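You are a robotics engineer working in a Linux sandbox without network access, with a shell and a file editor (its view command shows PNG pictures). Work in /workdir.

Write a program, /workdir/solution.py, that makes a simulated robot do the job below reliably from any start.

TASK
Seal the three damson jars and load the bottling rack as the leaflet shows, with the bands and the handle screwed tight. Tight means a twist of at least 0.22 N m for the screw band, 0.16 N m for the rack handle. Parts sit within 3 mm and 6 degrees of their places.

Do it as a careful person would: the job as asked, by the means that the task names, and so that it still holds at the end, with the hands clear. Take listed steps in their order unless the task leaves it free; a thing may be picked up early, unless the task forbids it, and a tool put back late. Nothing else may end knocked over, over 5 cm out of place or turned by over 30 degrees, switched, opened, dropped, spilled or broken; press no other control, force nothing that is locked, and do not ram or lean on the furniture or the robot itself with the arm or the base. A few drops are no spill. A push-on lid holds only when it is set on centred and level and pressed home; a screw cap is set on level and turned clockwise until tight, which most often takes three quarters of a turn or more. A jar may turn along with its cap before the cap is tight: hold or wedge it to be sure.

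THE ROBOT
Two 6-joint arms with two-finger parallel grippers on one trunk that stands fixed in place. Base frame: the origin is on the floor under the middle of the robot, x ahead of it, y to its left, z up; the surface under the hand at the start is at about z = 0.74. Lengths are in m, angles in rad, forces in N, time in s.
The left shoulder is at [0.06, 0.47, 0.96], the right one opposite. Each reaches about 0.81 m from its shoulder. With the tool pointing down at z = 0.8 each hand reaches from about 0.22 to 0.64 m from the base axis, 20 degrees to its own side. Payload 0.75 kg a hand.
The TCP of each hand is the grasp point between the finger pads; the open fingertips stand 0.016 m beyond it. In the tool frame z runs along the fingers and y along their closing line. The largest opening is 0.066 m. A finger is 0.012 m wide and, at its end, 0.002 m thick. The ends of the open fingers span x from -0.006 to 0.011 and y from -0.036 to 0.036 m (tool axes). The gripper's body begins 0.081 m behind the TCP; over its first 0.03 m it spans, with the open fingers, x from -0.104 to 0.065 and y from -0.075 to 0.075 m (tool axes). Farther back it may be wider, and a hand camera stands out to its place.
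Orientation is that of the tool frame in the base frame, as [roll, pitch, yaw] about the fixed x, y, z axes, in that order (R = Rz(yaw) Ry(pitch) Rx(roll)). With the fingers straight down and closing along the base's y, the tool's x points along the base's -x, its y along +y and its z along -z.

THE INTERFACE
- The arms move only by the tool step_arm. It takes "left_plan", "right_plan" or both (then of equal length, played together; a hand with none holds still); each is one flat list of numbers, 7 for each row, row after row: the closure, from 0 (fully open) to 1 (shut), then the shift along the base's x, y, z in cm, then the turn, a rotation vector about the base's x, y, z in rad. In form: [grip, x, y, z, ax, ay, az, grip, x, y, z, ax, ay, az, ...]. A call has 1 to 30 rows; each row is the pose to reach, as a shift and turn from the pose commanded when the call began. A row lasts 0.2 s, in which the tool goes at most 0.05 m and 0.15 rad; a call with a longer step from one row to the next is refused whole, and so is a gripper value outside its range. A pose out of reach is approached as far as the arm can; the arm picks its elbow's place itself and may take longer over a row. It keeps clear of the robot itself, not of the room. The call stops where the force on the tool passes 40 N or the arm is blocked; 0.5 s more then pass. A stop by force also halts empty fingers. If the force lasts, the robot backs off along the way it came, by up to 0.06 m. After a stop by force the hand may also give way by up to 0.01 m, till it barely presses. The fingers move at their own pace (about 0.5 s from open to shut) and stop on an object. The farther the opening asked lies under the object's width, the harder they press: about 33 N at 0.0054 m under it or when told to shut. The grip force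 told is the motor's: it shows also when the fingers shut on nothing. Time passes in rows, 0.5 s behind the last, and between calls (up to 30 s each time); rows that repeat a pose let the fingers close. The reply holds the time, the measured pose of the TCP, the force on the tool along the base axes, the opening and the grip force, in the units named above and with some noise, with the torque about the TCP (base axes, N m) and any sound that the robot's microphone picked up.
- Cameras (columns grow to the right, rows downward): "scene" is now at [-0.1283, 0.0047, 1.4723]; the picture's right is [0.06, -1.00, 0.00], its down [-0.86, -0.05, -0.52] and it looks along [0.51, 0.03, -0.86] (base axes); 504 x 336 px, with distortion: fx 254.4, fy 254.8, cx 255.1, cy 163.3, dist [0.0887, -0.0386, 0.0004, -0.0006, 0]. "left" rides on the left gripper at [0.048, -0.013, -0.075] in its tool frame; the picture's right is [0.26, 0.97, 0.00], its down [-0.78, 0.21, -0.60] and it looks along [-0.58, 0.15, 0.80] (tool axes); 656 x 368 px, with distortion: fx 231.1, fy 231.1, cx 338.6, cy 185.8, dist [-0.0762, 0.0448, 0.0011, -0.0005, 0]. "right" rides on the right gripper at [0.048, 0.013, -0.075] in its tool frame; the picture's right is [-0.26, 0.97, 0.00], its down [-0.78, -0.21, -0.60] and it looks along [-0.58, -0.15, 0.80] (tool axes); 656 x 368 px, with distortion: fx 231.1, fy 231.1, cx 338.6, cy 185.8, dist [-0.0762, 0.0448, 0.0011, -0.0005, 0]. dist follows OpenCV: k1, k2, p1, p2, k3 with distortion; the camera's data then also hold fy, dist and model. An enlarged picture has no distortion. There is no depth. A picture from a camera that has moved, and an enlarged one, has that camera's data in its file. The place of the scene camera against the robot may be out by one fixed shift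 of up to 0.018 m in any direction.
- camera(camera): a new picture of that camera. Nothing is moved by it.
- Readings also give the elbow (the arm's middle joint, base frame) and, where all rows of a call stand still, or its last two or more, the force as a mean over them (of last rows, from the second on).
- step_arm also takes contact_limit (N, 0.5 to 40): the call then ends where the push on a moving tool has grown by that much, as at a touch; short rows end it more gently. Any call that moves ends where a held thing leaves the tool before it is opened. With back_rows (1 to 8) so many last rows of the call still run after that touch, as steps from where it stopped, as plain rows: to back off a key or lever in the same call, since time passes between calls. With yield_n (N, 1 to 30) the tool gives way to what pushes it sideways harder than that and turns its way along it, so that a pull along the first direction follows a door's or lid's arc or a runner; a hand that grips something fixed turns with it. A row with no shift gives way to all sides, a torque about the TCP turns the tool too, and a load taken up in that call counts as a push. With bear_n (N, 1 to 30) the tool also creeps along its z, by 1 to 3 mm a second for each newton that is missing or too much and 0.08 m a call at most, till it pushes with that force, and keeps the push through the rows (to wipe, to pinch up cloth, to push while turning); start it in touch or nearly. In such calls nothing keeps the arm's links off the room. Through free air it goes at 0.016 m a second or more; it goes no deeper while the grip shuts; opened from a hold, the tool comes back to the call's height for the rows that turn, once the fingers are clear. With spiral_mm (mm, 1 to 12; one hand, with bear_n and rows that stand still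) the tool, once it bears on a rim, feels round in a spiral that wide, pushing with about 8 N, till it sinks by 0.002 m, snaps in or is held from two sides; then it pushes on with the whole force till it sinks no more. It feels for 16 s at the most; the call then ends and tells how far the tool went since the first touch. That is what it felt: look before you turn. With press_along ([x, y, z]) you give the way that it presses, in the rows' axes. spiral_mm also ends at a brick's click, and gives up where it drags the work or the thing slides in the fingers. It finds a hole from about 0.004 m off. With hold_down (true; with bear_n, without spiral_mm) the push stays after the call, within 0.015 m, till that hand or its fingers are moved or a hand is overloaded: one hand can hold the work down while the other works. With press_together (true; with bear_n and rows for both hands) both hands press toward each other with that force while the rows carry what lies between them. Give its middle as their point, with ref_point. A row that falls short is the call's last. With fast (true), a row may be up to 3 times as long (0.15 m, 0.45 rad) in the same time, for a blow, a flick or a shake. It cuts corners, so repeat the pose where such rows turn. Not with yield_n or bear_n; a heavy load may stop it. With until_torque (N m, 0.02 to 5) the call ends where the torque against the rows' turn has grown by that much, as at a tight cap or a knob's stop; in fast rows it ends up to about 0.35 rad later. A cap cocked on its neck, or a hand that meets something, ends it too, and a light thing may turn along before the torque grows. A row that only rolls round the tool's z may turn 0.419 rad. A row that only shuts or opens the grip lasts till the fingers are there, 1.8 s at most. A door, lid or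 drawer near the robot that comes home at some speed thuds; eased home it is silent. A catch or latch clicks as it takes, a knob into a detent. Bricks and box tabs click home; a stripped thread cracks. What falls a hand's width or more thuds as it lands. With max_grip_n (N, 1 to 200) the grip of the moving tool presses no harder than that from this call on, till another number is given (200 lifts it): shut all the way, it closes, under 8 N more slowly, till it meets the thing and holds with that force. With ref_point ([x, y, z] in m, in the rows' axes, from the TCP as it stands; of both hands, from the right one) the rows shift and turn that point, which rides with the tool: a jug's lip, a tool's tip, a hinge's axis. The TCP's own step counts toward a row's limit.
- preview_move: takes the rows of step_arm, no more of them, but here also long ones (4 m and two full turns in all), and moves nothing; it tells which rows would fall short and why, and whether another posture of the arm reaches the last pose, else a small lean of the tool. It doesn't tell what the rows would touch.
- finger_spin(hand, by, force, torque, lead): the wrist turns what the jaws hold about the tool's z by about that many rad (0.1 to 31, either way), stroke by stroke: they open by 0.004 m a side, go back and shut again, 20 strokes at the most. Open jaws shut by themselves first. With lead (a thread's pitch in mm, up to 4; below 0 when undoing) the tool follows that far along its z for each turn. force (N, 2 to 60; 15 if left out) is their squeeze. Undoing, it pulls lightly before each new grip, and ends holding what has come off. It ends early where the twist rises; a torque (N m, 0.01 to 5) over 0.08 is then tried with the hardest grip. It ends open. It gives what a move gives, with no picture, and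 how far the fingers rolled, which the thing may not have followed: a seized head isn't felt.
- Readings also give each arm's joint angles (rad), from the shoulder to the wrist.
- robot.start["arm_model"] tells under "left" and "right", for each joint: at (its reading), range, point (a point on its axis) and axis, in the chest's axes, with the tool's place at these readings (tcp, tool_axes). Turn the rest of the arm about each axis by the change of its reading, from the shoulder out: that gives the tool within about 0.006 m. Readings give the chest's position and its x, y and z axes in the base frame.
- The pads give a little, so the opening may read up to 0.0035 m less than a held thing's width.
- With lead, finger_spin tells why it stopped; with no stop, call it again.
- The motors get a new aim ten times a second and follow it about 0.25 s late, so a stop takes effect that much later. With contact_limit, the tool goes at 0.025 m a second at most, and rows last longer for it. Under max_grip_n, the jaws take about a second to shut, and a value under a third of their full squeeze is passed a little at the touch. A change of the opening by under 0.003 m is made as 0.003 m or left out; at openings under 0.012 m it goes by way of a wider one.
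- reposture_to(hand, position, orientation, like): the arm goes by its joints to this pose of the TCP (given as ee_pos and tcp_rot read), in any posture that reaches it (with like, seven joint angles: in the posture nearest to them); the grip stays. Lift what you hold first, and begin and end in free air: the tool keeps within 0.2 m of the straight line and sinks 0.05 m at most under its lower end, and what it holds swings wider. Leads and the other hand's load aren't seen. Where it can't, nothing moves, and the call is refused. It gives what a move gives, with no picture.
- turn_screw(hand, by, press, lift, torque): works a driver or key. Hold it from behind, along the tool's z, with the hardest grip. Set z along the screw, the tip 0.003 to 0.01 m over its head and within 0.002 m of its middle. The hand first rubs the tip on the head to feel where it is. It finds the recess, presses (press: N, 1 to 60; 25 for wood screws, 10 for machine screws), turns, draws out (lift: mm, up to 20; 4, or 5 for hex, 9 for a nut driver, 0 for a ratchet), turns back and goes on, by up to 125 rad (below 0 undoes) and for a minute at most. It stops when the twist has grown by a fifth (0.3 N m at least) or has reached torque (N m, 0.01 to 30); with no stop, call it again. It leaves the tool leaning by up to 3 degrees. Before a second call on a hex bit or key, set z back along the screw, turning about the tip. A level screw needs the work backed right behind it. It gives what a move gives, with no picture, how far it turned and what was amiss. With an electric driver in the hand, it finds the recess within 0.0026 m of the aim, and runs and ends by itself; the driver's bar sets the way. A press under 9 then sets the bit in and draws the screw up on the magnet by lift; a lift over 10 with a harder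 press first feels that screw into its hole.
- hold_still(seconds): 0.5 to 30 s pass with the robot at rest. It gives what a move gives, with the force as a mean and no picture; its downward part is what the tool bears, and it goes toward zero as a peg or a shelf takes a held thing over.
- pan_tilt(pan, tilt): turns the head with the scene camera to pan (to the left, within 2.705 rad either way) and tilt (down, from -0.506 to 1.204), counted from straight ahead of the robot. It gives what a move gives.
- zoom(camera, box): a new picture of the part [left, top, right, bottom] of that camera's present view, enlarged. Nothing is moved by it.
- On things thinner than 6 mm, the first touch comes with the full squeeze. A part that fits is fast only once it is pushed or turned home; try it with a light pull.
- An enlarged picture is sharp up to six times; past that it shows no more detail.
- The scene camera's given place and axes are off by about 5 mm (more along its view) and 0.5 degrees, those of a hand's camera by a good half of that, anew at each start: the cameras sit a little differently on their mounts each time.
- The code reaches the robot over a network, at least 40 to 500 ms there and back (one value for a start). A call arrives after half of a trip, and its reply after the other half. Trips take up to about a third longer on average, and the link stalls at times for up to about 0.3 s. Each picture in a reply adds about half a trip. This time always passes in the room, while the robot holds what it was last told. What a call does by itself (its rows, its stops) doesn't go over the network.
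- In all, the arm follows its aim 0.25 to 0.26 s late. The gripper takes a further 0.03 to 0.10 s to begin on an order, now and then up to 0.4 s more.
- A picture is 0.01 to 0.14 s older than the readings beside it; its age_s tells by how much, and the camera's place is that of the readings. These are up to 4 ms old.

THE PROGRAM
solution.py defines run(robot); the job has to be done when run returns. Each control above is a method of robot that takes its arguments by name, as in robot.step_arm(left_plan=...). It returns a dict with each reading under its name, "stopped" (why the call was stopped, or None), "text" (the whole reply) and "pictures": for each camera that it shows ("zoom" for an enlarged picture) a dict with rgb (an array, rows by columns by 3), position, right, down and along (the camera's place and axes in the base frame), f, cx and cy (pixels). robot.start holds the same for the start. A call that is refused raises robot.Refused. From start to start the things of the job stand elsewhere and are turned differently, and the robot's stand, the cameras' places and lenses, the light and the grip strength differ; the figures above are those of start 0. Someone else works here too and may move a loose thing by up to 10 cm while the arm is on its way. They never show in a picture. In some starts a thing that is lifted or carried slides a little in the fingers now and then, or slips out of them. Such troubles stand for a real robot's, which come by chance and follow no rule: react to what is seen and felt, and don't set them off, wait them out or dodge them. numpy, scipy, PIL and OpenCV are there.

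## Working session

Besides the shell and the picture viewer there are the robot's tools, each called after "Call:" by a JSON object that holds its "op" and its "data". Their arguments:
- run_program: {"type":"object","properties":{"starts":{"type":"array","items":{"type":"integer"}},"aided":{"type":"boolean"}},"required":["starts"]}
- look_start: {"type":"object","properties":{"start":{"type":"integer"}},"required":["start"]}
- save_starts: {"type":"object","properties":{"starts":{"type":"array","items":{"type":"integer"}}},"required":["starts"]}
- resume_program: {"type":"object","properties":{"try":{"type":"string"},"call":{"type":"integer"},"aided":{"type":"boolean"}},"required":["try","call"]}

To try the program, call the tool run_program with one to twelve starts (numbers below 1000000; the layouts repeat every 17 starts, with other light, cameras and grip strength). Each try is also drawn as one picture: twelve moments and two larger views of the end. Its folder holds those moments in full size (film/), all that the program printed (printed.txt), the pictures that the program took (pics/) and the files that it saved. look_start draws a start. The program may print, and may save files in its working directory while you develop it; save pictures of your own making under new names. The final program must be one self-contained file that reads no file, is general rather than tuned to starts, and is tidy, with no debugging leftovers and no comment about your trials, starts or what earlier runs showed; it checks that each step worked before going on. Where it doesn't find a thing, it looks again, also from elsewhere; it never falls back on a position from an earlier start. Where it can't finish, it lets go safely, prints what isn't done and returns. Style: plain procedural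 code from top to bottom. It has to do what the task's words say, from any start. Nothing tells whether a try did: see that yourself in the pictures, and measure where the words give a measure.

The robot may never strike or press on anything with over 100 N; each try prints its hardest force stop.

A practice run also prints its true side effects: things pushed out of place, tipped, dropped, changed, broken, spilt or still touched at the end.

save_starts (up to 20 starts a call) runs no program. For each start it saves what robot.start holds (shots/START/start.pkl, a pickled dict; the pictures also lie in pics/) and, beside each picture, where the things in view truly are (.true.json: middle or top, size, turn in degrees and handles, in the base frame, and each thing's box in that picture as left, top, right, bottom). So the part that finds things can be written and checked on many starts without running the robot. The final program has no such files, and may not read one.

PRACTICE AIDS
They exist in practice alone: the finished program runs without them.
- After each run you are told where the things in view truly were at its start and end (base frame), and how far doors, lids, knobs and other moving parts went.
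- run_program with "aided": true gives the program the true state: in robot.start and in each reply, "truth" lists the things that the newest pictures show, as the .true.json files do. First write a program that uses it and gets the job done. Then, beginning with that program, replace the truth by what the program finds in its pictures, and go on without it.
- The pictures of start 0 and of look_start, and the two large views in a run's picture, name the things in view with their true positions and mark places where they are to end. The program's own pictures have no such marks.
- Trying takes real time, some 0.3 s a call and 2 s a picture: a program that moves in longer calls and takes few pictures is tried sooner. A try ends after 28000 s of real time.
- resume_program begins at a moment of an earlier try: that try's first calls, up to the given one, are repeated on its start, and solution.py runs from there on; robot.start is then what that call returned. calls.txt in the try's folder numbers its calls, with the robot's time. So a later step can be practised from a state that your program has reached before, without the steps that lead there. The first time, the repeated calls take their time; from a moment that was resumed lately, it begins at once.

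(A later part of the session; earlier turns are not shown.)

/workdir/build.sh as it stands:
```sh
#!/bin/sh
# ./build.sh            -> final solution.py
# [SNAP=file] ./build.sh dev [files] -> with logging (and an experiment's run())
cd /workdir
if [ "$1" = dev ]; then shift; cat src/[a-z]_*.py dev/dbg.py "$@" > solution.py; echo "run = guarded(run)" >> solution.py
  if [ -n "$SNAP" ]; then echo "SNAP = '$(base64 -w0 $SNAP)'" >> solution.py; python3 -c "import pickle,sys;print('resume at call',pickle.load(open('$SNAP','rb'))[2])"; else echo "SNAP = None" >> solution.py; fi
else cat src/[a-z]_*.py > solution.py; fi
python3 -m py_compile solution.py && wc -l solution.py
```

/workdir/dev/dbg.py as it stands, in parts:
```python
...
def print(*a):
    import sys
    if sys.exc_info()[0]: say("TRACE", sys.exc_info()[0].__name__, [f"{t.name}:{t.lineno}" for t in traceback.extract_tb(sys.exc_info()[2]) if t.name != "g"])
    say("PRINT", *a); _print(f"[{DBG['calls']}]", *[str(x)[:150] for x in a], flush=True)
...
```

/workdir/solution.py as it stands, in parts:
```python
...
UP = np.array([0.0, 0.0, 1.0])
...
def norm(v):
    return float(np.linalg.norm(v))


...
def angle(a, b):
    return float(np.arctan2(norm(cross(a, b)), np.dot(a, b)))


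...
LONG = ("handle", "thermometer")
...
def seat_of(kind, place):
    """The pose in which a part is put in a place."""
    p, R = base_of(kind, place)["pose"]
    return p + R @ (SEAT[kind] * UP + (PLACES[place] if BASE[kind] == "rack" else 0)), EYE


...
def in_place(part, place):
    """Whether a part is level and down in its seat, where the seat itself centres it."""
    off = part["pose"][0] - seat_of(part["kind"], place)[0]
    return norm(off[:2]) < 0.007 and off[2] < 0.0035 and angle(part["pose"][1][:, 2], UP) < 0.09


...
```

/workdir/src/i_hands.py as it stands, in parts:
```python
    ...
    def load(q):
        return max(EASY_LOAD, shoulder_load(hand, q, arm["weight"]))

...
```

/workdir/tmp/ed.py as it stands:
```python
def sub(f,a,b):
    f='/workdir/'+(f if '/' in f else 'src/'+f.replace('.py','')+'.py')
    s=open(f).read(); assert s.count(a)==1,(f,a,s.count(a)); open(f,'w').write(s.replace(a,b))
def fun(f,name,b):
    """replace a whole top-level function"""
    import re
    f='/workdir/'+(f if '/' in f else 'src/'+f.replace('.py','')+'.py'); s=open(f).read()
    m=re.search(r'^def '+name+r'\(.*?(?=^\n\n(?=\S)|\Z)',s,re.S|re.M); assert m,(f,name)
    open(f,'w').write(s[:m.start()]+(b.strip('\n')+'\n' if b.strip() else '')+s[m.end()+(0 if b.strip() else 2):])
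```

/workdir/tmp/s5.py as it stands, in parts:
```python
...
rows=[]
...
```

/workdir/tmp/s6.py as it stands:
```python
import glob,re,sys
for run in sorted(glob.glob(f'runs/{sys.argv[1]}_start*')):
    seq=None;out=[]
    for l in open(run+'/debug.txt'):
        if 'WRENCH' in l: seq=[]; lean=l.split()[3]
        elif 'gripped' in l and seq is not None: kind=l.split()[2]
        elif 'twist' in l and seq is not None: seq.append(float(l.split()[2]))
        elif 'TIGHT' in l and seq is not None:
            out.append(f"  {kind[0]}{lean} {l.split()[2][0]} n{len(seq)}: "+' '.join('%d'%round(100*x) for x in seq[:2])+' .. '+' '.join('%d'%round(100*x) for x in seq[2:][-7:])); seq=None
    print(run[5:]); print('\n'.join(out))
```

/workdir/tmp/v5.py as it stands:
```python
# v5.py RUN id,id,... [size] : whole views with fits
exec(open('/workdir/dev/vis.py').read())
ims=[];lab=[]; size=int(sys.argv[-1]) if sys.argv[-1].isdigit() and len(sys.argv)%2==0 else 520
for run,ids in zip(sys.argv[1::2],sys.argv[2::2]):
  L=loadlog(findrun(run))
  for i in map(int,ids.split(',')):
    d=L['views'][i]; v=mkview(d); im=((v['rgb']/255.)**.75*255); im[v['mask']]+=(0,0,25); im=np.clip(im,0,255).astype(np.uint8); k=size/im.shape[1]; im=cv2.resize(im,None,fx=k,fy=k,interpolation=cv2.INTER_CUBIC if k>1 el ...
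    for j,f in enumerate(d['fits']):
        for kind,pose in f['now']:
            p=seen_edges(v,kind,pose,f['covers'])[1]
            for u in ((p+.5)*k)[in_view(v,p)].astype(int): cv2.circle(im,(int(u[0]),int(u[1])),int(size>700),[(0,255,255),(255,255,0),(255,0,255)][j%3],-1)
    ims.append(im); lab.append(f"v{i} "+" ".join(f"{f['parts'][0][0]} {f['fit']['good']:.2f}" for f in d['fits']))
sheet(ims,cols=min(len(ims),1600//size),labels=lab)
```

```bash
cd /workdir && grep -h "fit v\(178\|181\|186\|191\|202\|207\|218\|219\) ther" runs/039_start155/debug.txt; for r in runs/039* runs/040*; do echo -n "${r: -3}: "; grep -B4 "SITS.* thermometer" $r/debug.txt | grep "fit.*thermometer" | head -1 | sed 's/.*good//' | tr -s ' ' | tr '\n' ' '; grep "SITS.* thermometer" $r/debug.txt | sed 's/.*SITS//' | tr '\n' ' '; echo; done; python3 tmp/v5.py 039_start155 178,186,218 520
```

```text
[1316]   fit v178 thermometer good 0.90 n 82 motion [  1.7  -1.8  -1.1  -1.  -11.5   0.6] at [423.4  87.8 858.6]
[1331]   fit v181 thermometer good 0.88 n 82 motion [  0.6  -2.4  -1.2 -10.1   1.8   0.2] at [423.   87.8 858.8]
[1351]   fit v186 thermometer good 0.86 n 87 motion [  0.9  -3.1  -0.9 -28.4  -7.3   0.4] at [422.2  87.3 859. ]
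[1369]   fit v191 thermometer good 0.84 n 87 motion [  0.8  -2.9  -0.9 -25.9  -5.3   0.6] at [422.   86.5 858.4]
[1422]   fit v202 thermometer good 0.87 n 86 motion [  2.   -3.1  -1.1 -22.6 -19.8   0.5] at [422.   87.8 859. ]
[1442]   fit v207 thermometer good 0.84 n 79 motion [ -0.3  -0.8  -0.3 -11.   -1.9   0. ] at [422.1  87.  858.7]
[1509]   fit v218 thermometer good 0.91 n 85 motion [ 0.8 -0.4 -0.5  3.1  2.   0.7] at [421.6  89.8 859.5]
[1513]   fit v219 thermometer good 0.81 n 142 motion [ 0.1  0.1  0.5 25.4 13.7  2.7] at [420.5  91.6 859.4]
138:  0.88 n 91 motion [ -0.9 -1.8 -0.5 -20. 17.3 -0.2] at [417. 145.9 859.9]  True thermometer [ 1.4  1.7 -2. ] tilt 2.1 thermometer:[417, 151, 859] y65 t0  
139:  0.96 n 89 motion [ 0.6 -0. 0.1 4. -9.2 0.5] at [486.9 96.2 859.5]  True thermometer [-0.   0.9 -1.7] tilt 1.5 thermometer:[489, 97, 859] y16 t0  
145:  0.94 n 90 motion [ -1.4 -0.9 0.8 -12.9 0.1 -0.3] at [448.6 17. 859.7]  True thermometer [ 2.   0.4 -2.5] tilt 0.1 thermometer:[447, 22, 859] y-180 t0  
150:  0.89 n 98 motion [ 0.1 -0.9 -0. -20.6 1.5 0.3] at [456.5 40.7 859.6]  True thermometer [-0.8  0.9 -1.5] tilt 0.6 thermometer:[464, 40, 859] y-3 t0  
155:  0.91 n 85 motion [ 0.8 -0.4 -0.5 3.1 2. 0.7] at [421.6 89.8 859.5]  True thermometer [-0.6  1.3  0.5] tilt 1.7 thermometer:[419, 95, 859] y94 t0  
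156:  0.91 n 88 motion [ 0.3 0.3 -0.2 18.7 -0.4 0. ] at [496.8 93. 859.4]  True thermometer [ 1.1 -0.7 -1.3] tilt 0.8 thermometer:[496, 95, 859] y-6 t0  
162:  0.92 n 85 motion [-0.5 0.4 -0.3 -0.2 9.1 -0.1] at [449.9 15. 859.8]  True thermometer [ 1.5  0.2 -2. ] tilt 0.3 thermometer:[449, 19, 859] y-179 t0  
167: 
170:  0.92 n 83 motion [ 0.9 0.7 -0.5 -2.3 -12.6 0. ] at [374.3 36.1 859.4]  True thermometer [-1.1 -2.2 -0.4] tilt 1.6 thermometer:[375, 36, 859] y130 t0  
172:  0.89 n 84 motion [ 1.4 -1.5 -0.6 -14.8 -11.8 -0.2] at [417.9 89.8 858.5]  True thermometer [ 0.7 -2.1 -2.4] tilt 0.3 thermometer:[416, 95, 859] y78 t0  
173:  0.93 n 95 motion [-0.4 0.8 0.1 17.3 5.9 0.9] at [488.5 93.5 859.5]  True thermometer [-0.7  0.5 -1. ] tilt 1.4 thermometer:[490, 95, 859] y14 t0  
174:  0.84 n 92 motion [-0.5 -1.3 -0.6 -5.6 5. -0.5] at [314.3 119.5 858.9]  True thermometer [ 0.8  1.2 -1. ] tilt 1.9 thermometer:[306, 124, 859] y-39 t0  
176:  0.80 n 92 motion [ 1. 0.9 -0.7 -3. -4.3 0.1] at [396.2 53. 859.4]  True thermometer [ 0.5 -1.  -1.9] tilt 1.7 thermometer:[396, 47, 859] y170 t0  
182:  0.91 n 85 motion [ 0.2 -1. -0.1 -9.8 -0.7 0.6] at [342.3 -78.6 859.5]  True thermometer [-0.2 -2.3 -2.5] tilt 1.6 thermometer:[339, -80, 859] y69 t0  
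183:  0.93 n 92 motion [-0.7 -0. 0.1 -5.1 13.7 -0.1] at [380. -45.5 859.8]  True thermometer [-0.1 -0.6 -0.9] tilt 1.5 thermometer:[383, -42, 859] y-173 t0  
184:  0.96 n 90 motion [ 0.2 -0.3 0.2 -3.1 -8. -0.2] at [459.4 41.6 860.5]  True thermometer [-0.3  0.4 -0.8] tilt 0.4 thermometer:[466, 39, 859] y-18 t0  
```

View /workdir/tmp/a.png

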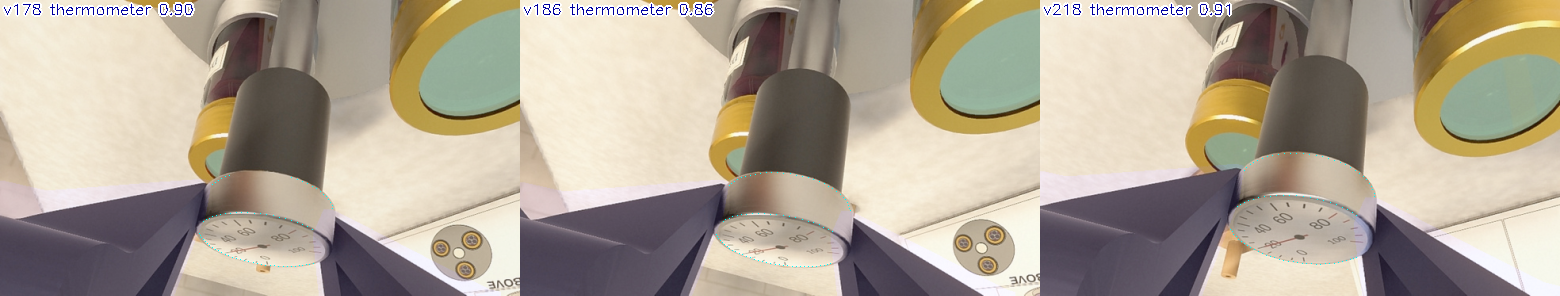

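```bash
cd /workdir && python3 - <<'E'
exec(open('/workdir/tmp/ed.py').read())
fun('j_steps','in_place','''def in_place(part, place):
    """Whether a part is level and down in its seat, where the seat itself centres it; beside it, it is farther off."""
    off, beside = part["pose"][0] - seat_of(part["kind"], place)[0], 0.012 if part["kind"] in LONG else 0.007
    return norm(off[:2]) < beside and off[2] < 0.0035 and angle(part["pose"][1][:, 2], UP) < 0.09
''')
E
./build.sh dev && mkdir -p bak/10 && cp -r src dev solution.py bak/10/; python3 -c "import solution"; cat tmp/par.sh; head -c 900 tmp/d6.py; du -sh runs; df -h . | tail -1
```

```text
2553 solution.py
export OMP_NUM_THREADS=1; f=$1; shift; (python3 $f 0 "$@" > tmp/o0 2>&1 & python3 $f 1 "$@" > tmp/o1 2>&1; wait); cat tmp/o0 tmp/o1
python3 -c "
import cv2,numpy as np
a,b=cv2.imread('tmp/p0.png'),cv2.imread('tmp/p1.png'); w=max(a.shape[1],b.shape[1]); cv2.imwrite('tmp/a.png',np.vstack([np.pad(x,((0,0),(0,w-x.shape[1]),(0,0))) for x in (a,b)]))"
exec(open('/workdir/dev/data.py').read())
np.set_printoptions(legacy='1.25'); ims=[];lab=[]
for s in STARTS[int(sys.argv[1])::2]:
    L,v,T,rack=scene(s); WORLD['parts']=[dict(kind='rack',pose=rack)]; out=f"{s} L{s%17}"; find_leaflet(v); mask_leaflet(v); find_stands(v); out+=f" peg {np.degrees(turn_of(WORLD['boxes']['peg block'][0][0][1])[2])-[t for t in T if t['name']=='peg block'][0]['yaw']:.0f}"
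    for kind in COUNT:
        t0=time.time(); F=candidates(v,kind); got=[]; out+=f" {kind[:4].upper()}"
        for f in F:
            if all(norm(f['centre']-g['centre'])>RADIUS[kind] for g in got) and len(got)<COUNT[kind]+1+(kind=='thermometer'):
                got.append(f); e,t=err(T,kind,f['pose'])
                if kind in sys.argv[2]: out+=f" | {f['quality']:.2f} s{f['score']:.2f} e{norm(e)*1e3:.0f}"+(f" t{np.degrees(angle(f['pose'][1][:,2],UP)):.0f}/{t['tilt']}" if len(TILTS[kind])2.6G	runs
/dev/vda        252G  4.3G   77G   6% /
```

Call:
{"op": "run_program", "data": {"starts": [188,192,194,195,197,198,202,203], "aided": true}}

```text
start 188: the program ran to its end; ended at 1934 s after 1047 calls; force stops 0; side effects: none; picture: runs/041_start188/film.png
truly, at the start (base frame, m): bottling rack middle [0.444, -0.022, 0.757], turned -94.0 degrees; damson jar middle [0.405, 0.176, 0.786], turned -22.0 degrees; rubber ring middle [0.461, -0.271, 0.759], turned -80.0 degrees; glass lid middle [0.365, -0.521, 0.745], turned 113.0 degrees; damson jar middle [0.618, -0.049, 0.786], turned 34.0 degrees; rubber ring middle [0.475, -0.355, 0.759], turned -81.0 degrees; glass lid middle [0.32, -0.217, 0.745], turned 130.0 degrees; damson jar middle [0.504, 0.227, 0.786], turned -133.0 degrees; rubber ring middle [0.491, -0.437, 0.759], turned -77.0 degrees; glass lid middle [0.326, -0.366, 0.745], turned 92.0 degrees; bottling thermometer middle [0.374, -0.377, 0.752], turned -57.0 degrees; screw band middle [0.301, 0.446, 0.751], turned -70.0 degrees; screw band middle [0.374, 0.282, 0.751], turned 77.0 degrees; screw band middle [0.606, 0.241, 0.751], turned 137.0 degrees; rack handle middle [0.57, -0.43, 0.756], turned 35.0 degrees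; ring rest middle [0.475, -0.355, 0.749], turned -80.0 degrees
truly, at the end (base frame, m): bottling rack middle [0.441, -0.024, 0.757], turned -95.0 degrees; damson jar middle [0.506, -0.03, 0.79], turned 77.0 degrees; glass lid middle [0.413, 0.036, 0.836], turned 90.0 degrees; damson jar middle [0.403, -0.078, 0.79], turned -99.0 degrees; glass lid middle [0.403, -0.079, 0.836], turned -153.0 degrees; damson jar middle [0.413, 0.036, 0.79], turned 10.0 degrees; glass lid middle [0.506, -0.029, 0.836], turned -172.0 degrees; bottling thermometer middle [0.441, -0.023, 0.859], turned 123.0 degrees; screw band middle [0.413, 0.036, 0.831], turned -175.0 degrees; screw band middle [0.506, -0.03, 0.831], turned 31.0 degrees; screw band middle [0.403, -0.078, 0.831], turned 150.0 degrees; rack handle middle [0.441, -0.024, 0.828], turned 105.0 degrees; ring rest middle [0.475, -0.355, 0.749], turned -81.0 degrees; peg block middle [0.575, -0.287, 0.775], turned -80.0 degrees
[1047] done jjjHBBBlllrrrt t 1934.2 real 2453 cpu 153 pictures 157

start 192: the program ran to its end; ended at 2226 s after 944 calls; force stops 0; side effects: none; picture: runs/041_start192/film.png
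truly, at the start (base frame, m): bottling rack middle [0.38, 0.111, 0.757], turned 3.0 degrees; damson jar middle [0.324, 0.297, 0.786], turned -104.0 degrees; rubber ring middle [0.451, -0.161, 0.759], turned -82.0 degrees; glass lid middle [0.581, 0.18, 0.745], turned 84.0 degrees; damson jar middle [0.548, 0.062, 0.786], turned 120.0 degrees; rubber ring middle [0.526, -0.231, 0.763], turned -2.0 degrees; glass lid middle [0.306, -0.091, 0.745], turned 70.0 degrees; damson jar middle [0.45, 0.516, 0.786], turned -170.0 degrees; rubber ring middle [0.474, -0.329, 0.759], turned -82.0 degrees; glass lid middle [0.338, -0.34, 0.745], turned -70.0 degrees; bottling thermometer middle [0.537, -0.176, 0.752], turned -16.0 degrees; screw band middle [0.543, 0.27, 0.751], turned 93.0 degrees; screw band middle [0.355, 0.417, 0.751], turned -2.0 degrees; screw band middle [0.464, 0.374, 0.751], turned -82.0 degrees; rack handle middle [0.542, -0.06, 0.756], turned -85.0 degrees; ring rest middle [0.462, -0.245, 0.749], turned -82.0 degrees
truly, at the end (base frame, m): bottling rack middle [0.379, 0.112, 0.757], turned 2.0 degrees; damson jar middle [0.324, 0.077, 0.79], turned 41.0 degrees; rubber ring middle [0.324, 0.077, 0.829], turned 80.0 degrees; glass lid middle [0.377, 0.18, 0.836], turned -145.0 degrees; damson jar middle [0.438, 0.082, 0.79], turned -90.0 degrees; rubber ring middle [0.377, 0.179, 0.829], turned 0.0 degrees; glass lid middle [0.438, 0.082, 0.836], turned -97.0 degrees; damson jar middle [0.377, 0.179, 0.79], turned -51.0 degrees; rubber ring middle [0.438, 0.082, 0.829], turned -151.0 degrees; glass lid middle [0.324, 0.077, 0.836], turned 28.0 degrees; bottling thermometer middle [0.38, 0.112, 0.859], turned -28.0 degrees; screw band middle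 [0.438, 0.082, 0.831], turned 145.0 degrees; screw band middle [0.324, 0.077, 0.831], turned 13.0 degrees; screw band middle [0.377, 0.179, 0.831], turned -46.0 degrees; rack handle middle [0.379, 0.112, 0.828], turned -90.0 degrees; ring rest middle [0.462, -0.245, 0.749], turned -82.0 degrees
[944] done jjjHBBBlllrrrt t 2225.3 real 2729 cpu 157 pictures 140

start 194: the program ran to its end; ended at 1985 s after 1079 calls; force stops 0; side effects: none; picture: runs/041_start194/film.png
truly, at the start (base frame, m): bottling rack middle [0.444, 0.119, 0.757], turned 91.0 degrees; damson jar middle [0.615, 0.222, 0.786], turned 53.0 degrees; rubber ring middle [0.43, -0.049, 0.759], turned -87.0 degrees; glass lid middle [0.292, -0.106, 0.745], turned 147.0 degrees; damson jar middle [0.453, 0.567, 0.786], turned -3.0 degrees; rubber ring middle [0.435, -0.134, 0.759], turned -87.0 degrees; glass lid middle [0.434, -0.368, 0.745], turned -85.0 degrees; damson jar middle [0.482, 0.44, 0.786], turned 81.0 degrees; rubber ring middle [0.44, -0.219, 0.759], turned -87.0 degrees; glass lid middle [0.65, -0.284, 0.745], turned -12.0 degrees; bottling thermometer middle [0.558, -0.072, 0.762], turned 142.0 degrees; screw band middle [0.397, 0.482, 0.751], turned 173.0 degrees; screw band middle [0.312, 0.296, 0.751], turned 19.0 degrees; screw band middle [0.595, 0.478, 0.751], turned -83.0 degrees; rack handle middle [0.653, -0.113, 0.756], turned 25.0 degrees; ring rest middle [0.435, -0.134, 0.749], turned -87.0 degrees
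truly, at the end (base frame, m): bottling rack middle [0.443, 0.12, 0.757], turned 90.0 degrees; damson jar middle [0.476, 0.063, 0.79], turned 177.0 degrees; rubber ring middle [0.476, 0.176, 0.829], turned 157.0 degrees; glass lid middle [0.476, 0.177, 0.836], turned 41.0 degrees; damson jar middle [0.378, 0.119, 0.79], turned 113.0 degrees; rubber ring middle [0.477, 0.064, 0.829], turned -6.0 degrees; glass lid middle [0.477, 0.063, 0.836], turned -154.0 degrees; damson jar middle [0.476, 0.176, 0.79], turned -143.0 degrees; rubber ring middle [0.378, 0.119, 0.829], turned -163.0 degrees; glass lid middle [0.379, 0.119, 0.836], turned -174.0 degrees; bottling thermometer middle [0.444, 0.119, 0.859], turned 120.0 degrees; screw band middle [0.378, 0.119, 0.831], turned -157.0 degrees; screw band middle [0.476, 0.063, 0.831], turned 164.0 degrees; screw band middle [0.476, 0.176, 0.831], turned -40.0 degrees; rack handle middle [0.443, 0.12, 0.828], turned -68.0 degrees
[351] Trying again: the lid is not where it was.
[1002] Trying again: the right arm was stopped: stopped in row 7 (right hand): the held thing left the tool; the commanded pose is now the measured one.
[1079] done jjjHBBBllrrrlt t 1985.3 real 2513 cpu 184 pictures 154

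start 195: the program ran to its end; ended at 2077 s after 969 calls; force stops 0; side effects: none; picture: runs/041_start195/film.png
truly, at the start (base frame, m): bottling rack middle [0.373, -0.029, 0.757], turned -96.0 degrees; damson jar middle [0.578, 0.202, 0.786], turned 71.0 degrees; rubber ring middle [0.509, -0.22, 0.759], turned -90.0 degrees; glass lid middle [0.386, -0.336, 0.745], turned 178.0 degrees; damson jar middle [0.371, 0.208, 0.786], turned -15.0 degrees; rubber ring middle [0.509, -0.305, 0.759], turned -90.0 degrees; glass lid middle [0.284, -0.206, 0.745], turned -162.0 degrees; damson jar middle [0.644, 0.058, 0.786], turned 86.0 degrees; rubber ring middle [0.51, -0.39, 0.759], turned -90.0 degrees; glass lid middle [0.704, -0.369, 0.745], turned -108.0 degrees; bottling thermometer middle [0.382, -0.315, 0.758], turned 20.0 degrees; screw band middle [0.337, 0.332, 0.751], turned 166.0 degrees; screw band middle [0.516, 0.328, 0.751], turned -114.0 degrees; screw band middle [0.48, 0.23, 0.751], turned -50.0 degrees; rack handle middle [0.536, 0.087, 0.756], turned -109.0 degrees; ring rest middle [0.509, -0.305, 0.749], turned -90.0 degrees
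truly, at the end (base frame, m): bottling rack middle [0.372, -0.029, 0.757], turned -96.0 degrees; damson jar middle [0.334, -0.083, 0.79], turned -171.0 degrees; rubber ring middle [0.437, -0.036, 0.829], turned 85.0 degrees; glass lid middle [0.345, 0.03, 0.836], turned -89.0 degrees; damson jar middle [0.345, 0.03, 0.79], turned 122.0 degrees; glass lid middle [0.334, -0.083, 0.836], turned 29.0 degrees; damson jar middle [0.437, -0.036, 0.79], turned -57.0 degrees; glass lid middle [0.437, -0.036, 0.836], turned 111.0 degrees; bottling thermometer middle [0.373, -0.028, 0.859], turned -150.0 degrees; screw band middle [0.437, -0.036, 0.831], turned 115.0 degrees; screw band middle [0.334, -0.083, 0.831], turned -168.0 degrees; screw band middle [0.345, 0.03, 0.831], turned -73.0 degrees; rack handle middle [0.372, -0.029, 0.828], turned 145.0 degrees; ring rest middle [0.509, -0.305, 0.749], turned -90.0 degrees
[170] Trying again: the jar is not where it was.
[969] done jjHBBBlllrrrtj t 2077.1 real 2628 cpu 196 pictures 145

start 197: the program ran to its end; ended at 2109 s after 1054 calls; force stops 0; side effects: none; picture: runs/041_start197/film.png
truly, at the start (base frame, m): bottling rack middle [0.351, 0.141, 0.757], turned -91.0 degrees; damson jar middle [0.27, 0.305, 0.786], turned -128.0 degrees; rubber ring middle [0.355, -0.051, 0.759], turned -90.0 degrees; glass lid middle [0.261, -0.078, 0.745], turned -132.0 degrees; damson jar middle [0.538, 0.171, 0.786], turned 25.0 degrees; rubber ring middle [0.354, -0.136, 0.759], turned -90.0 degrees; glass lid middle [0.65, -0.128, 0.745], turned -58.0 degrees; damson jar middle [0.285, 0.456, 0.786], turned -89.0 degrees; rubber ring middle [0.354, -0.221, 0.759], turned -90.0 degrees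; glass lid middle [0.312, -0.379, 0.745], turned -99.0 degrees; bottling thermometer middle [0.563, 0.061, 0.762], turned -155.0 degrees; screw band middle [0.26, 0.585, 0.751], turned -161.0 degrees; screw band middle [0.39, 0.507, 0.751], turned -36.0 degrees; screw band middle [0.4, 0.364, 0.751], turned -74.0 degrees; rack handle middle [0.43, -0.265, 0.756], turned 163.0 degrees; ring rest middle [0.354, -0.136, 0.749], turned -90.0 degrees
truly, at the end (base frame, m): bottling rack middle [0.348, 0.144, 0.757], turned -91.0 degrees; damson jar middle [0.313, 0.089, 0.79], turned 128.0 degrees; rubber ring middle [0.413, 0.143, 0.829], turned 155.0 degrees; glass lid middle [0.317, 0.202, 0.836], turned 168.0 degrees; damson jar middle [0.413, 0.143, 0.79], turned -119.0 degrees; rubber ring middle [0.317, 0.202, 0.829], turned -150.0 degrees; glass lid middle [0.413, 0.143, 0.836], turned 155.0 degrees; damson jar middle [0.317, 0.202, 0.79], turned 36.0 degrees; rubber ring middle [0.314, 0.089, 0.829], turned -120.0 degrees; glass lid middle [0.313, 0.089, 0.836], turned -8.0 degrees; bottling thermometer middle [0.348, 0.143, 0.859], turned 128.0 degrees; screw band middle [0.413, 0.143, 0.831], turned 62.0 degrees; screw band middle [0.313, 0.089, 0.831], turned 8.0 degrees; screw band middle [0.317, 0.202, 0.831], turned -16.0 degrees; rack handle middle [0.348, 0.144, 0.828], turned 24.0 degrees
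[108] Trying again: the left arm was stopped: stopped in row 6 (left hand): the held thing left the tool; the commanded pose is now the measured one.
[159] Trying again: the jar is not where it was.
[254] Trying again: the jar does not sit right.
[1054] done HBBBlllrrrtjjj t 2109.2 real 2647 cpu 188 pictures 150

start 198: the program ran to its end; ended at 1927 s after 871 calls; force stops 0; side effects: none; picture: runs/041_start198/film.png
truly, at the start (base frame, m): bottling rack middle [0.387, 0.113, 0.757], turned -93.0 degrees; damson jar middle [0.601, 0.181, 0.786], turned -32.0 degrees; rubber ring middle [0.451, -0.088, 0.759], turned -93.0 degrees; glass lid middle [0.29, -0.067, 0.745], turned 9.0 degrees; damson jar middle [0.451, 0.433, 0.786], turned 66.0 degrees; rubber ring middle [0.447, -0.173, 0.759], turned -93.0 degrees; glass lid middle [0.349, -0.16, 0.745], turned -85.0 degrees; damson jar middle [0.286, 0.551, 0.786], turned -101.0 degrees; rubber ring middle [0.442, -0.258, 0.759], turned -93.0 degrees; glass lid middle [0.335, -0.283, 0.745], turned -41.0 degrees; bottling thermometer middle [0.534, -0.06, 0.755], turned -34.0 degrees; screw band middle [0.48, 0.559, 0.751], turned -130.0 degrees; screw band middle [0.36, 0.321, 0.751], turned 135.0 degrees; screw band middle [0.517, 0.322, 0.751], turned 132.0 degrees; rack handle middle [0.628, 0.092, 0.756], turned 152.0 degrees; ring rest middle [0.447, -0.173, 0.749], turned -93.0 degrees
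truly, at the end (base frame, m): bottling rack middle [0.385, 0.115, 0.757], turned -93.0 degrees; damson jar middle [0.451, 0.11, 0.79], turned 102.0 degrees; rubber ring middle [0.354, 0.175, 0.829], turned -1.0 degrees; glass lid middle [0.452, 0.111, 0.836], turned -146.0 degrees; damson jar middle [0.349, 0.06, 0.79], turned -169.0 degrees; rubber ring middle [0.349, 0.06, 0.829], turned 79.0 degrees; glass lid middle [0.355, 0.175, 0.836], turned 12.0 degrees; damson jar middle [0.355, 0.174, 0.79], turned 12.0 degrees; rubber ring middle [0.452, 0.111, 0.829], turned -160.0 degrees; glass lid middle [0.349, 0.06, 0.836], turned 38.0 degrees; bottling thermometer middle [0.385, 0.115, 0.859], turned 70.0 degrees; screw band middle [0.355, 0.174, 0.831], turned -111.0 degrees; screw band middle [0.451, 0.11, 0.831], turned -52.0 degrees; screw band middle [0.349, 0.06, 0.831], turned 178.0 degrees; rack handle middle [0.385, 0.115, 0.828], turned -2.0 degrees; ring rest middle [0.447, -0.173, 0.749], turned -93.0 degrees
[871] done jjjHBBBlllrrrt t 1926.8 real 2360 cpu 141 pictures 131

start 202: the program ran to its end; ended at 2365 s after 1013 calls; force stops 0; side effects: none; picture: runs/041_start202/film.png
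truly, at the start (base frame, m): bottling rack middle [0.331, 0.103, 0.757], turned 0.0 degrees; damson jar middle [0.364, 0.29, 0.786], turned -175.0 degrees; rubber ring middle [0.393, -0.074, 0.76], turned -88.0 degrees; glass lid middle [0.24, -0.261, 0.745], turned -149.0 degrees; damson jar middle [0.514, 0.4, 0.786], turned -20.0 degrees; rubber ring middle [0.386, -0.16, 0.759], turned -90.0 degrees; glass lid middle [0.553, 0.073, 0.745], turned 17.0 degrees; damson jar middle [0.231, 0.41, 0.786], turned -64.0 degrees; rubber ring middle [0.385, -0.245, 0.759], turned -90.0 degrees; glass lid middle [0.342, -0.375, 0.745], turned -100.0 degrees; bottling thermometer middle [0.256, -0.172, 0.789], turned 82.0 degrees; screw band middle [0.276, 0.627, 0.751], turned -118.0 degrees; screw band middle [0.397, 0.385, 0.751], turned 94.0 degrees; screw band middle [0.555, 0.221, 0.751], turned -136.0 degrees; rack handle middle [0.343, -0.1, 0.765], turned -106.0 degrees; ring rest middle [0.386, -0.16, 0.749], turned -90.0 degrees
truly, at the end (base frame, m): bottling rack middle [0.331, 0.104, 0.757], turned -1.0 degrees; damson jar middle [0.274, 0.073, 0.79], turned -31.0 degrees; rubber ring middle [0.331, 0.17, 0.829], turned 174.0 degrees; glass lid middle [0.387, 0.071, 0.836], turned -68.0 degrees; damson jar middle [0.387, 0.071, 0.79], turned 108.0 degrees; rubber ring middle [0.274, 0.073, 0.829], turned 25.0 degrees; glass lid middle [0.332, 0.17, 0.836], turned -112.0 degrees; damson jar middle [0.332, 0.17, 0.79], turned 84.0 degrees; rubber ring middle [0.387, 0.071, 0.829], turned -156.0 degrees; glass lid middle [0.274, 0.072, 0.836], turned -108.0 degrees; bottling thermometer middle [0.332, 0.104, 0.859], turned -65.0 degrees; screw band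 middle [0.332, 0.17, 0.831], turned -139.0 degrees; screw band middle [0.274, 0.073, 0.831], turned 129.0 degrees; screw band middle [0.387, 0.071, 0.831], turned -15.0 degrees; rack handle middle [0.331, 0.104, 0.828], turned -153.0 degrees; ring rest middle [0.386, -0.16, 0.749], turned -90.0 degrees
[331] Trying again: the right arm was stopped: stopped in row 9 (right hand): the held thing left the tool; the commanded pose is now the measured one.
[928] Trying again: the left arm was stopped: stopped in row 8 (left hand): the held thing left the tool; the commanded pose is now the measured one.
[1013] done jjjHBBBllrrrlt t 2365.1 real 2786 cpu 192 pictures 149

start 203: the program ran to its end; ended at 1993 s after 1089 calls; force stops 0; side effects: none; picture: runs/041_start203/film.png
truly, at the start (base frame, m): bottling rack middle [0.35, 0.09, 0.757], turned -90.0 degrees; damson jar middle [0.525, 0.278, 0.786], turned 63.0 degrees; rubber ring middle [0.392, -0.124, 0.759], turned -89.0 degrees; glass lid middle [0.28, -0.108, 0.745], turned -147.0 degrees; damson jar middle [0.367, 0.288, 0.786], turned 24.0 degrees; rubber ring middle [0.393, -0.209, 0.759], turned -89.0 degrees; glass lid middle [0.606, -0.27, 0.745], turned 53.0 degrees; damson jar middle [0.22, 0.385, 0.786], turned -65.0 degrees; rubber ring middle [0.395, -0.294, 0.759], turned -89.0 degrees; glass lid middle [0.299, -0.235, 0.745], turned 115.0 degrees; bottling thermometer middle [0.24, -0.112, 0.752], turned 43.0 degrees; screw band middle [0.309, 0.459, 0.751], turned 170.0 degrees; screw band middle [0.552, 0.396, 0.751], turned 1.0 degrees; screw band middle [0.51, 0.565, 0.751], turned 45.0 degrees; rack handle middle [0.57, 0.087, 0.764], turned 2.0 degrees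; ring rest middle [0.393, -0.209, 0.749], turned -89.0 degrees
truly, at the end (base frame, m): bottling rack middle [0.349, 0.09, 0.757], turned -90.0 degrees; damson jar middle [0.414, 0.09, 0.79], turned 175.0 degrees; glass lid middle [0.316, 0.146, 0.836], turned 20.0 degrees; damson jar middle [0.316, 0.035, 0.79], turned 177.0 degrees; glass lid middle [0.414, 0.091, 0.836], turned -94.0 degrees; damson jar middle [0.316, 0.147, 0.79], turned 83.0 degrees; glass lid middle [0.316, 0.034, 0.836], turned 55.0 degrees; bottling thermometer middle [0.349, 0.091, 0.859], turned -148.0 degrees; screw band middle [0.414, 0.09, 0.831], turned 43.0 degrees; screw band middle [0.316, 0.035, 0.831], turned -5.0 degrees; screw band middle [0.316, 0.147, 0.831], turned 61.0 degrees; rack handle middle [0.349, 0.09, 0.828], turned 33.0 degrees; ring rest middle [0.393, -0.209, 0.749], turned -89.0 degrees
[646] Trying again: the band does not go into its place.
[1089] done jjjHBBBlllrrrt t 1993.2 real 2639 cpu 157 pictures 148
```

```bash
cd /workdir; python3 tmp/s6.py 041 | cut -c1-200; python3 tmp/s5.py 041 | grep -v lean; python3 - <<'E'
import pickle
for r in pickle.load(open('/workdir/tmp/rows.pkl','rb')):
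    if r['tries']>2 or r['end']!='True': print(r['run'],r['n'],r['kind'],r['hand'],r['lean'],r['tries'],r['end'])
E
```

```text
041_start188
  b24 r n14: -7 12 .. 8 14 25 42 34 33 73
  b24 r n15: -2 3 .. 7 4 2 16 17 35 56
  b0 r n10: 3 6 .. 5 5 6 8 19 26 45
  h10 r n11: 4 27 .. 34 29 33 27 34 33 46
041_start192
  b0 l n22: 1 16 .. 4 1 4 26 34 38 44
  b0 l n15: 2 8 .. 3 9 5 18 22 24 46
  b0 l n17: -4 4 .. 25 28 19 15 20 28 45
  h0 l n16: -13 -3 .. 27 31 18 28 34 36 37
041_start194
  b0 l n36: 3 0 .. 38 39 33 25 27 33 45
  b0 l n14: -6 6 .. 16 20 31 29 22 29 43
  b0 l n12: 8 1 .. 8 15 17 16 24 40 42
  h0 l n24: 2 23 .. 32 30 36 29 32 32 47
041_start195
  b0 r n6: 4 9 .. 14 21 26 42
  b0 r n22: 3 -6 .. 1 4 -1 12 15 35 52
  b0 r n21: -1 6 .. 36 17 23 20 33 28 54
  h0 r n14: -4 4 .. 30 28 24 18 33 35 47
041_start197
  b0 l n9: -1 0 .. 7 9 9 12 14 32 48
  b0 l n10: 6 10 .. 8 14 19 14 24 30 43
  b0 l n11: -3 5 .. 16 28 33 42 42 41 42
  h0 l n35: 1 7 .. 27 26 32 27 32 40 42
041_start198
  b0 l n16: -3 6 .. 23 34 39 30 31 32 48
  b0 l n10: 3 14 .. 12 16 15 17 17 35 46
  b0 l n9: 0 5 .. 7 9 0 8 29 35 44
  h0 l n14: -9 18 .. 29 27 28 26 30 45 55
041_start202
  b0 l n11: -3 -2 .. 0 5 10 12 17 24 51
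  b0 l n7: 2 15 .. 12 7 16 36 45
  b0 l n12: -6 13 .. -1 6 3 15 24 32 42
  h0 l n25: -2 21 .. 29 37 30 29 30 29 44
041_start203
  b0 l n28: -2 1 .. 2 7 14 20 24 32 48
  b0 l n15: -3 9 .. 10 16 4 10 16 35 43
  b0 l n10: 0 10 .. 4 11 11 22 34 41 51
  h0 l n15: 0 -3 .. 24 32 33 30 30 42 55
jar 24
   q2 1.0-1.3: n 5 tries 1.00 max 1 notok 0
   q2 1.3-3: n 19 tries 1.05 max 2 notok 1
ring 24
   q2 0.8-1.0: n 4 tries 1.00 max 1 notok 1
   q2 1.0-1.3: n 12 tries 1.00 max 1 notok 0
   q2 1.3-3: n 8 tries 1.00 max 1 notok 3
lid 24
   q2 0-0.6: n 1 tries 2.00 max 2 notok 0
   q2 0.6-0.8: n 1 tries 2.00 max 2 notok 0
   q2 0.8-1.0: n 3 tries 1.00 max 1 notok 0
   q2 1.0-1.3: n 8 tries 1.00 max 1 notok 0
   q2 1.3-3: n 11 tries 1.00 max 1 notok 0
band 25
   q2 0.8-1.0: n 3 tries 1.33 max 2 notok 0
   q2 1.0-1.3: n 6 tries 1.00 max 1 notok 0
   q2 1.3-3: n 16 tries 2.31 max 14 notok 1
handle 8
   q2 1.0-1.3: n 2 tries 1.00 max 1 notok 0
   q2 1.3-3: n 6 tries 1.00 max 1 notok 0
thermometer 8
   q2 1.0-1.3: n 2 tries 1.00 max 1 notok 0
   q2 1.3-3: n 6 tries 1.17 max 2 notok 0
041_start188 149 jar right 35 0 None
041_start188 241 ring right 12 1 False
041_start192 111 jar left 24 0 None
041_start192 272 ring right 45 1 False
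041_start194 201 ring left 24 1 False
041_start194 347 lid right 35 0 P:the lid is not where it was.
041_start195 101 jar left -45 0 None
041_start195 121 jar left 35 0 None
041_start195 167 jar left 12 0 P:the jar is not where it was.
041_start197 99 jar left 12 0 P:the left arm was stopped: stop
041_start197 156 jar left 0 0 P:the jar is not where it was.
041_start197 232 jar left -12 1 False
041_start197 469 band left 12 4 True
041_start202 247 ring left 24 1 False
041_start202 321 lid right 24 0 P:the right arm was stopped: sto
041_start202 915 thermometer left 35 0 P:the left arm was stopped: stop
041_start203 489 band left 12 14 P:the band does not go into its 
```

```bash
cd /workdir && grep -h REPLY runs/041*/debug.txt | cut -c1-150 | sort | uniq -c | head; for s in 197 194; do tac runs/041_start$s/debug.txt | awk '/WRENCH/{print; exit} {print}' | tac | grep -E "twist|SITS|TIGHT" | head -40 | awk '/twist/{printf "%s/%s/%s/%s ",$3,$6,$8,$10} !/twist/{print}' | cut -c1-900; grep "gripped handle" runs/041_start$s/debug.txt | tail -4 | cut -c1-100; done; python3 - <<'E'
import pickle
for s in (197,194,188,198):
    V=pickle.load(open(f'/workdir/runs/041_start{s}/log.pkl','rb'))['views']
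    print(s,[(v['call'],t['yaw'],round(t['centre'][2]*1e3,1)) for v in V for t in v['truth'] or [] if t['name']=='rack handle' and t['centre'][2]>0.825 and t['tilt']<3 and t['centre'][2]<0.835][-14:])
E
```

```text
0.01/4/887.1/0.0333 0.07/2/887.1/0.0333 0.14/-3/887.2/0.0333 0.13/-9/887.1/0.0333 0.11/-4/887.2/0.0333 0.16/-12/887.3/0.0333 0.16/-6/887.3/0.0333 0.21/-7/887.3/0.0333 0.23/-11/887.2/0.0333 0.22/-15/887.2/0.0333 0.20/-13/887.2/0.0333 0.24/-12/887.2/0.0333 0.20/-12/887.2/0.0333 0.24/-15/887.3/0.0333 0.24/-14/887.3/0.0333 0.23/-15/887.1/0.0333 0.27/-15/887.0/0.0333 0.18/-11/886.9/0.0333 0.21/-7/886.9/0.033 0.17/-14/886.8/0.033 0.10/-0/887.0/0.033 0.18/-3/886.9/0.0328 0.05/-4/886.9/0.0328 0.10/2/886.9/0.0325 0.20/-9/886.8/0.0325 0.22/-13/886.9/0.0325 0.27/-14/886.8/0.0325 0.30/-20/886.9/0.0325 0.27/-16/886.8/0.0325 0.26/-15/886.8/0.0325 0.32/-17/886.7/0.0325 0.27/-13/886.8/0.0325 0.32/-18/886.8/0.0325 0.40/-25/886.7/0.0325 0.42/-33/886.8/0.0325 [1008] TIGHT left
[1009] SITS True handle [ 0.  -0.1 -4.1] tilt 0.4 handle:[348, 144, 828] y24 t0 
[1053] SITS True thermometer [ 1.5 -1.5 -0.9] tilt 0.7 thermometer:[348, 143, 859] y128 t0 
[906] gripped handle [341, 141, 831] tilt 0 err [-1.1, 0.2, 0.7] t0 width 0.0328 force 12.1 off [ 0.
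[930] gripped handle [341, 141, 830] tilt 0 err [-1.1, 0.6, 0.6] t0 width 0.0328 force 12.2 off [-0.
[954] gripped handle [340, 142, 828] tilt 0 err [-0.7, -0.3, 0.2] t0 width 0.0328 force 12.8 off [-0
[969] gripped handle [340, 141, 828] tilt 1 err [-0.8, -0.5, 0.2] t0 width 0.0333 force 32.1 off [-0
0.02/2/887.7/0.0333 0.23/-13/887.5/0.0333 0.25/-17/887.4/0.0333 0.20/-16/887.4/0.0333 0.25/-18/887.6/0.0333 0.20/-16/887.5/0.0333 0.20/-12/887.4/0.033 0.16/-12/887.3/0.033 0.03/-5/887.2/0.033 0.11/-10/887.2/0.033 0.02/-3/887.2/0.0326 0.01/-4/887.3/0.0326 0.06/-7/887.2/0.0326 0.20/-14/887.1/0.0323 0.18/-20/887.0/0.0323 0.32/-15/886.8/0.0323 0.27/-25/886.7/0.0323 0.32/-23/886.7/0.0323 0.30/-23/886.7/0.0323 0.36/-24/886.7/0.0323 0.29/-19/886.7/0.0323 0.32/-28/886.7/0.0323 0.32/-26/886.7/0.0323 0.47/-34/886.7/0.0323 [989] TIGHT left
[990] SITS True handle [-0.2  0.3 -3.8] tilt 0.3 handle:[443, 120, 828] y-68 t0 
[1078] SITS True thermometer [ 0.5 -1.8  0.1] tilt 0.8 thermometer:[444, 119, 859] y120 t0 
[894] gripped handle [444, 117, 831] tilt 0 err [0.1, 0.2, 1.3] t0 width 0.0333 force 12.5 off [-0.7
[918] gripped handle [444, 117, 830] tilt 0 err [-0.2, 0.4, 1.3] t0 width 0.0333 force 13.4 off [ 0.
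[942] gripped handle [444, 117, 829] tilt 0 err [-0.0, 0.5, 1.1] t0 width 0.033 force 13.2 off [-0.2
[961] gripped handle [444, 117, 829] tilt 0 err [1.0, -0.3, 0.7] t0 width 0.0333 force 33.1 off [ 0.
197 [(950, 136.0, 828.0), (963, 47.0, 828.0), (965, 47.0, 828.0), (1009, 24.0, 828.0), (1013, 24.0, 828.0), (1015, 24.0, 828.0), (1024, 24.0, 828.0), (1030, 24.0, 828.0), (1033, 24.0, 828.0), (1035, 24.0, 828.0), (1042, 24.0, 828.0), (1043, 24.0, 828.0), (1049, 24.0, 828.0), (1053, 24.0, 828.0)]
194 [(996, -68.0, 828.0), (1023, -68.0, 828.0), (1025, -68.0, 828.0), (1027, -68.0, 828.0), (1030, -68.0, 828.0), (1032, -68.0, 828.0), (1041, -68.0, 828.0), (1047, -68.0, 828.0), (1052, -68.0, 828.0), (1054, -68.0, 828.0), (1062, -68.0, 828.0), (1063, -68.0, 828.0), (1074, -68.0, 828.0), (1078, -68.0, 828.0)]
188 [(943, 119.0, 829.0), (958, -1.0, 828.0), (960, -1.0, 828.0), (976, -142.0, 828.0), (978, -142.0, 828.0), (992, 114.0, 828.0), (994, 114.0, 828.0), (1014, 105.0, 828.0), (1018, 105.0, 828.0), (1020, 105.0, 828.0), (1027, 105.0, 828.0), (1028, 105.0, 828.0), (1042, 105.0, 828.0), (1046, 105.0, 828.0)]
198 [(752, 42.0, 830.0), (774, 70.0, 829.0), (776, 70.0, 829.0), (798, 98.0, 828.0), (800, 98.0, 828.0), (812, 9.0, 828.0), (814, 9.0, 828.0), (837, -2.0, 828.0), (841, -2.0, 828.0), (843, -2.0, 828.0), (851, -2.0, 828.0), (852, -2.0, 828.0), (866, -2.0, 828.0), (870, -2.0, 828.0)]
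```

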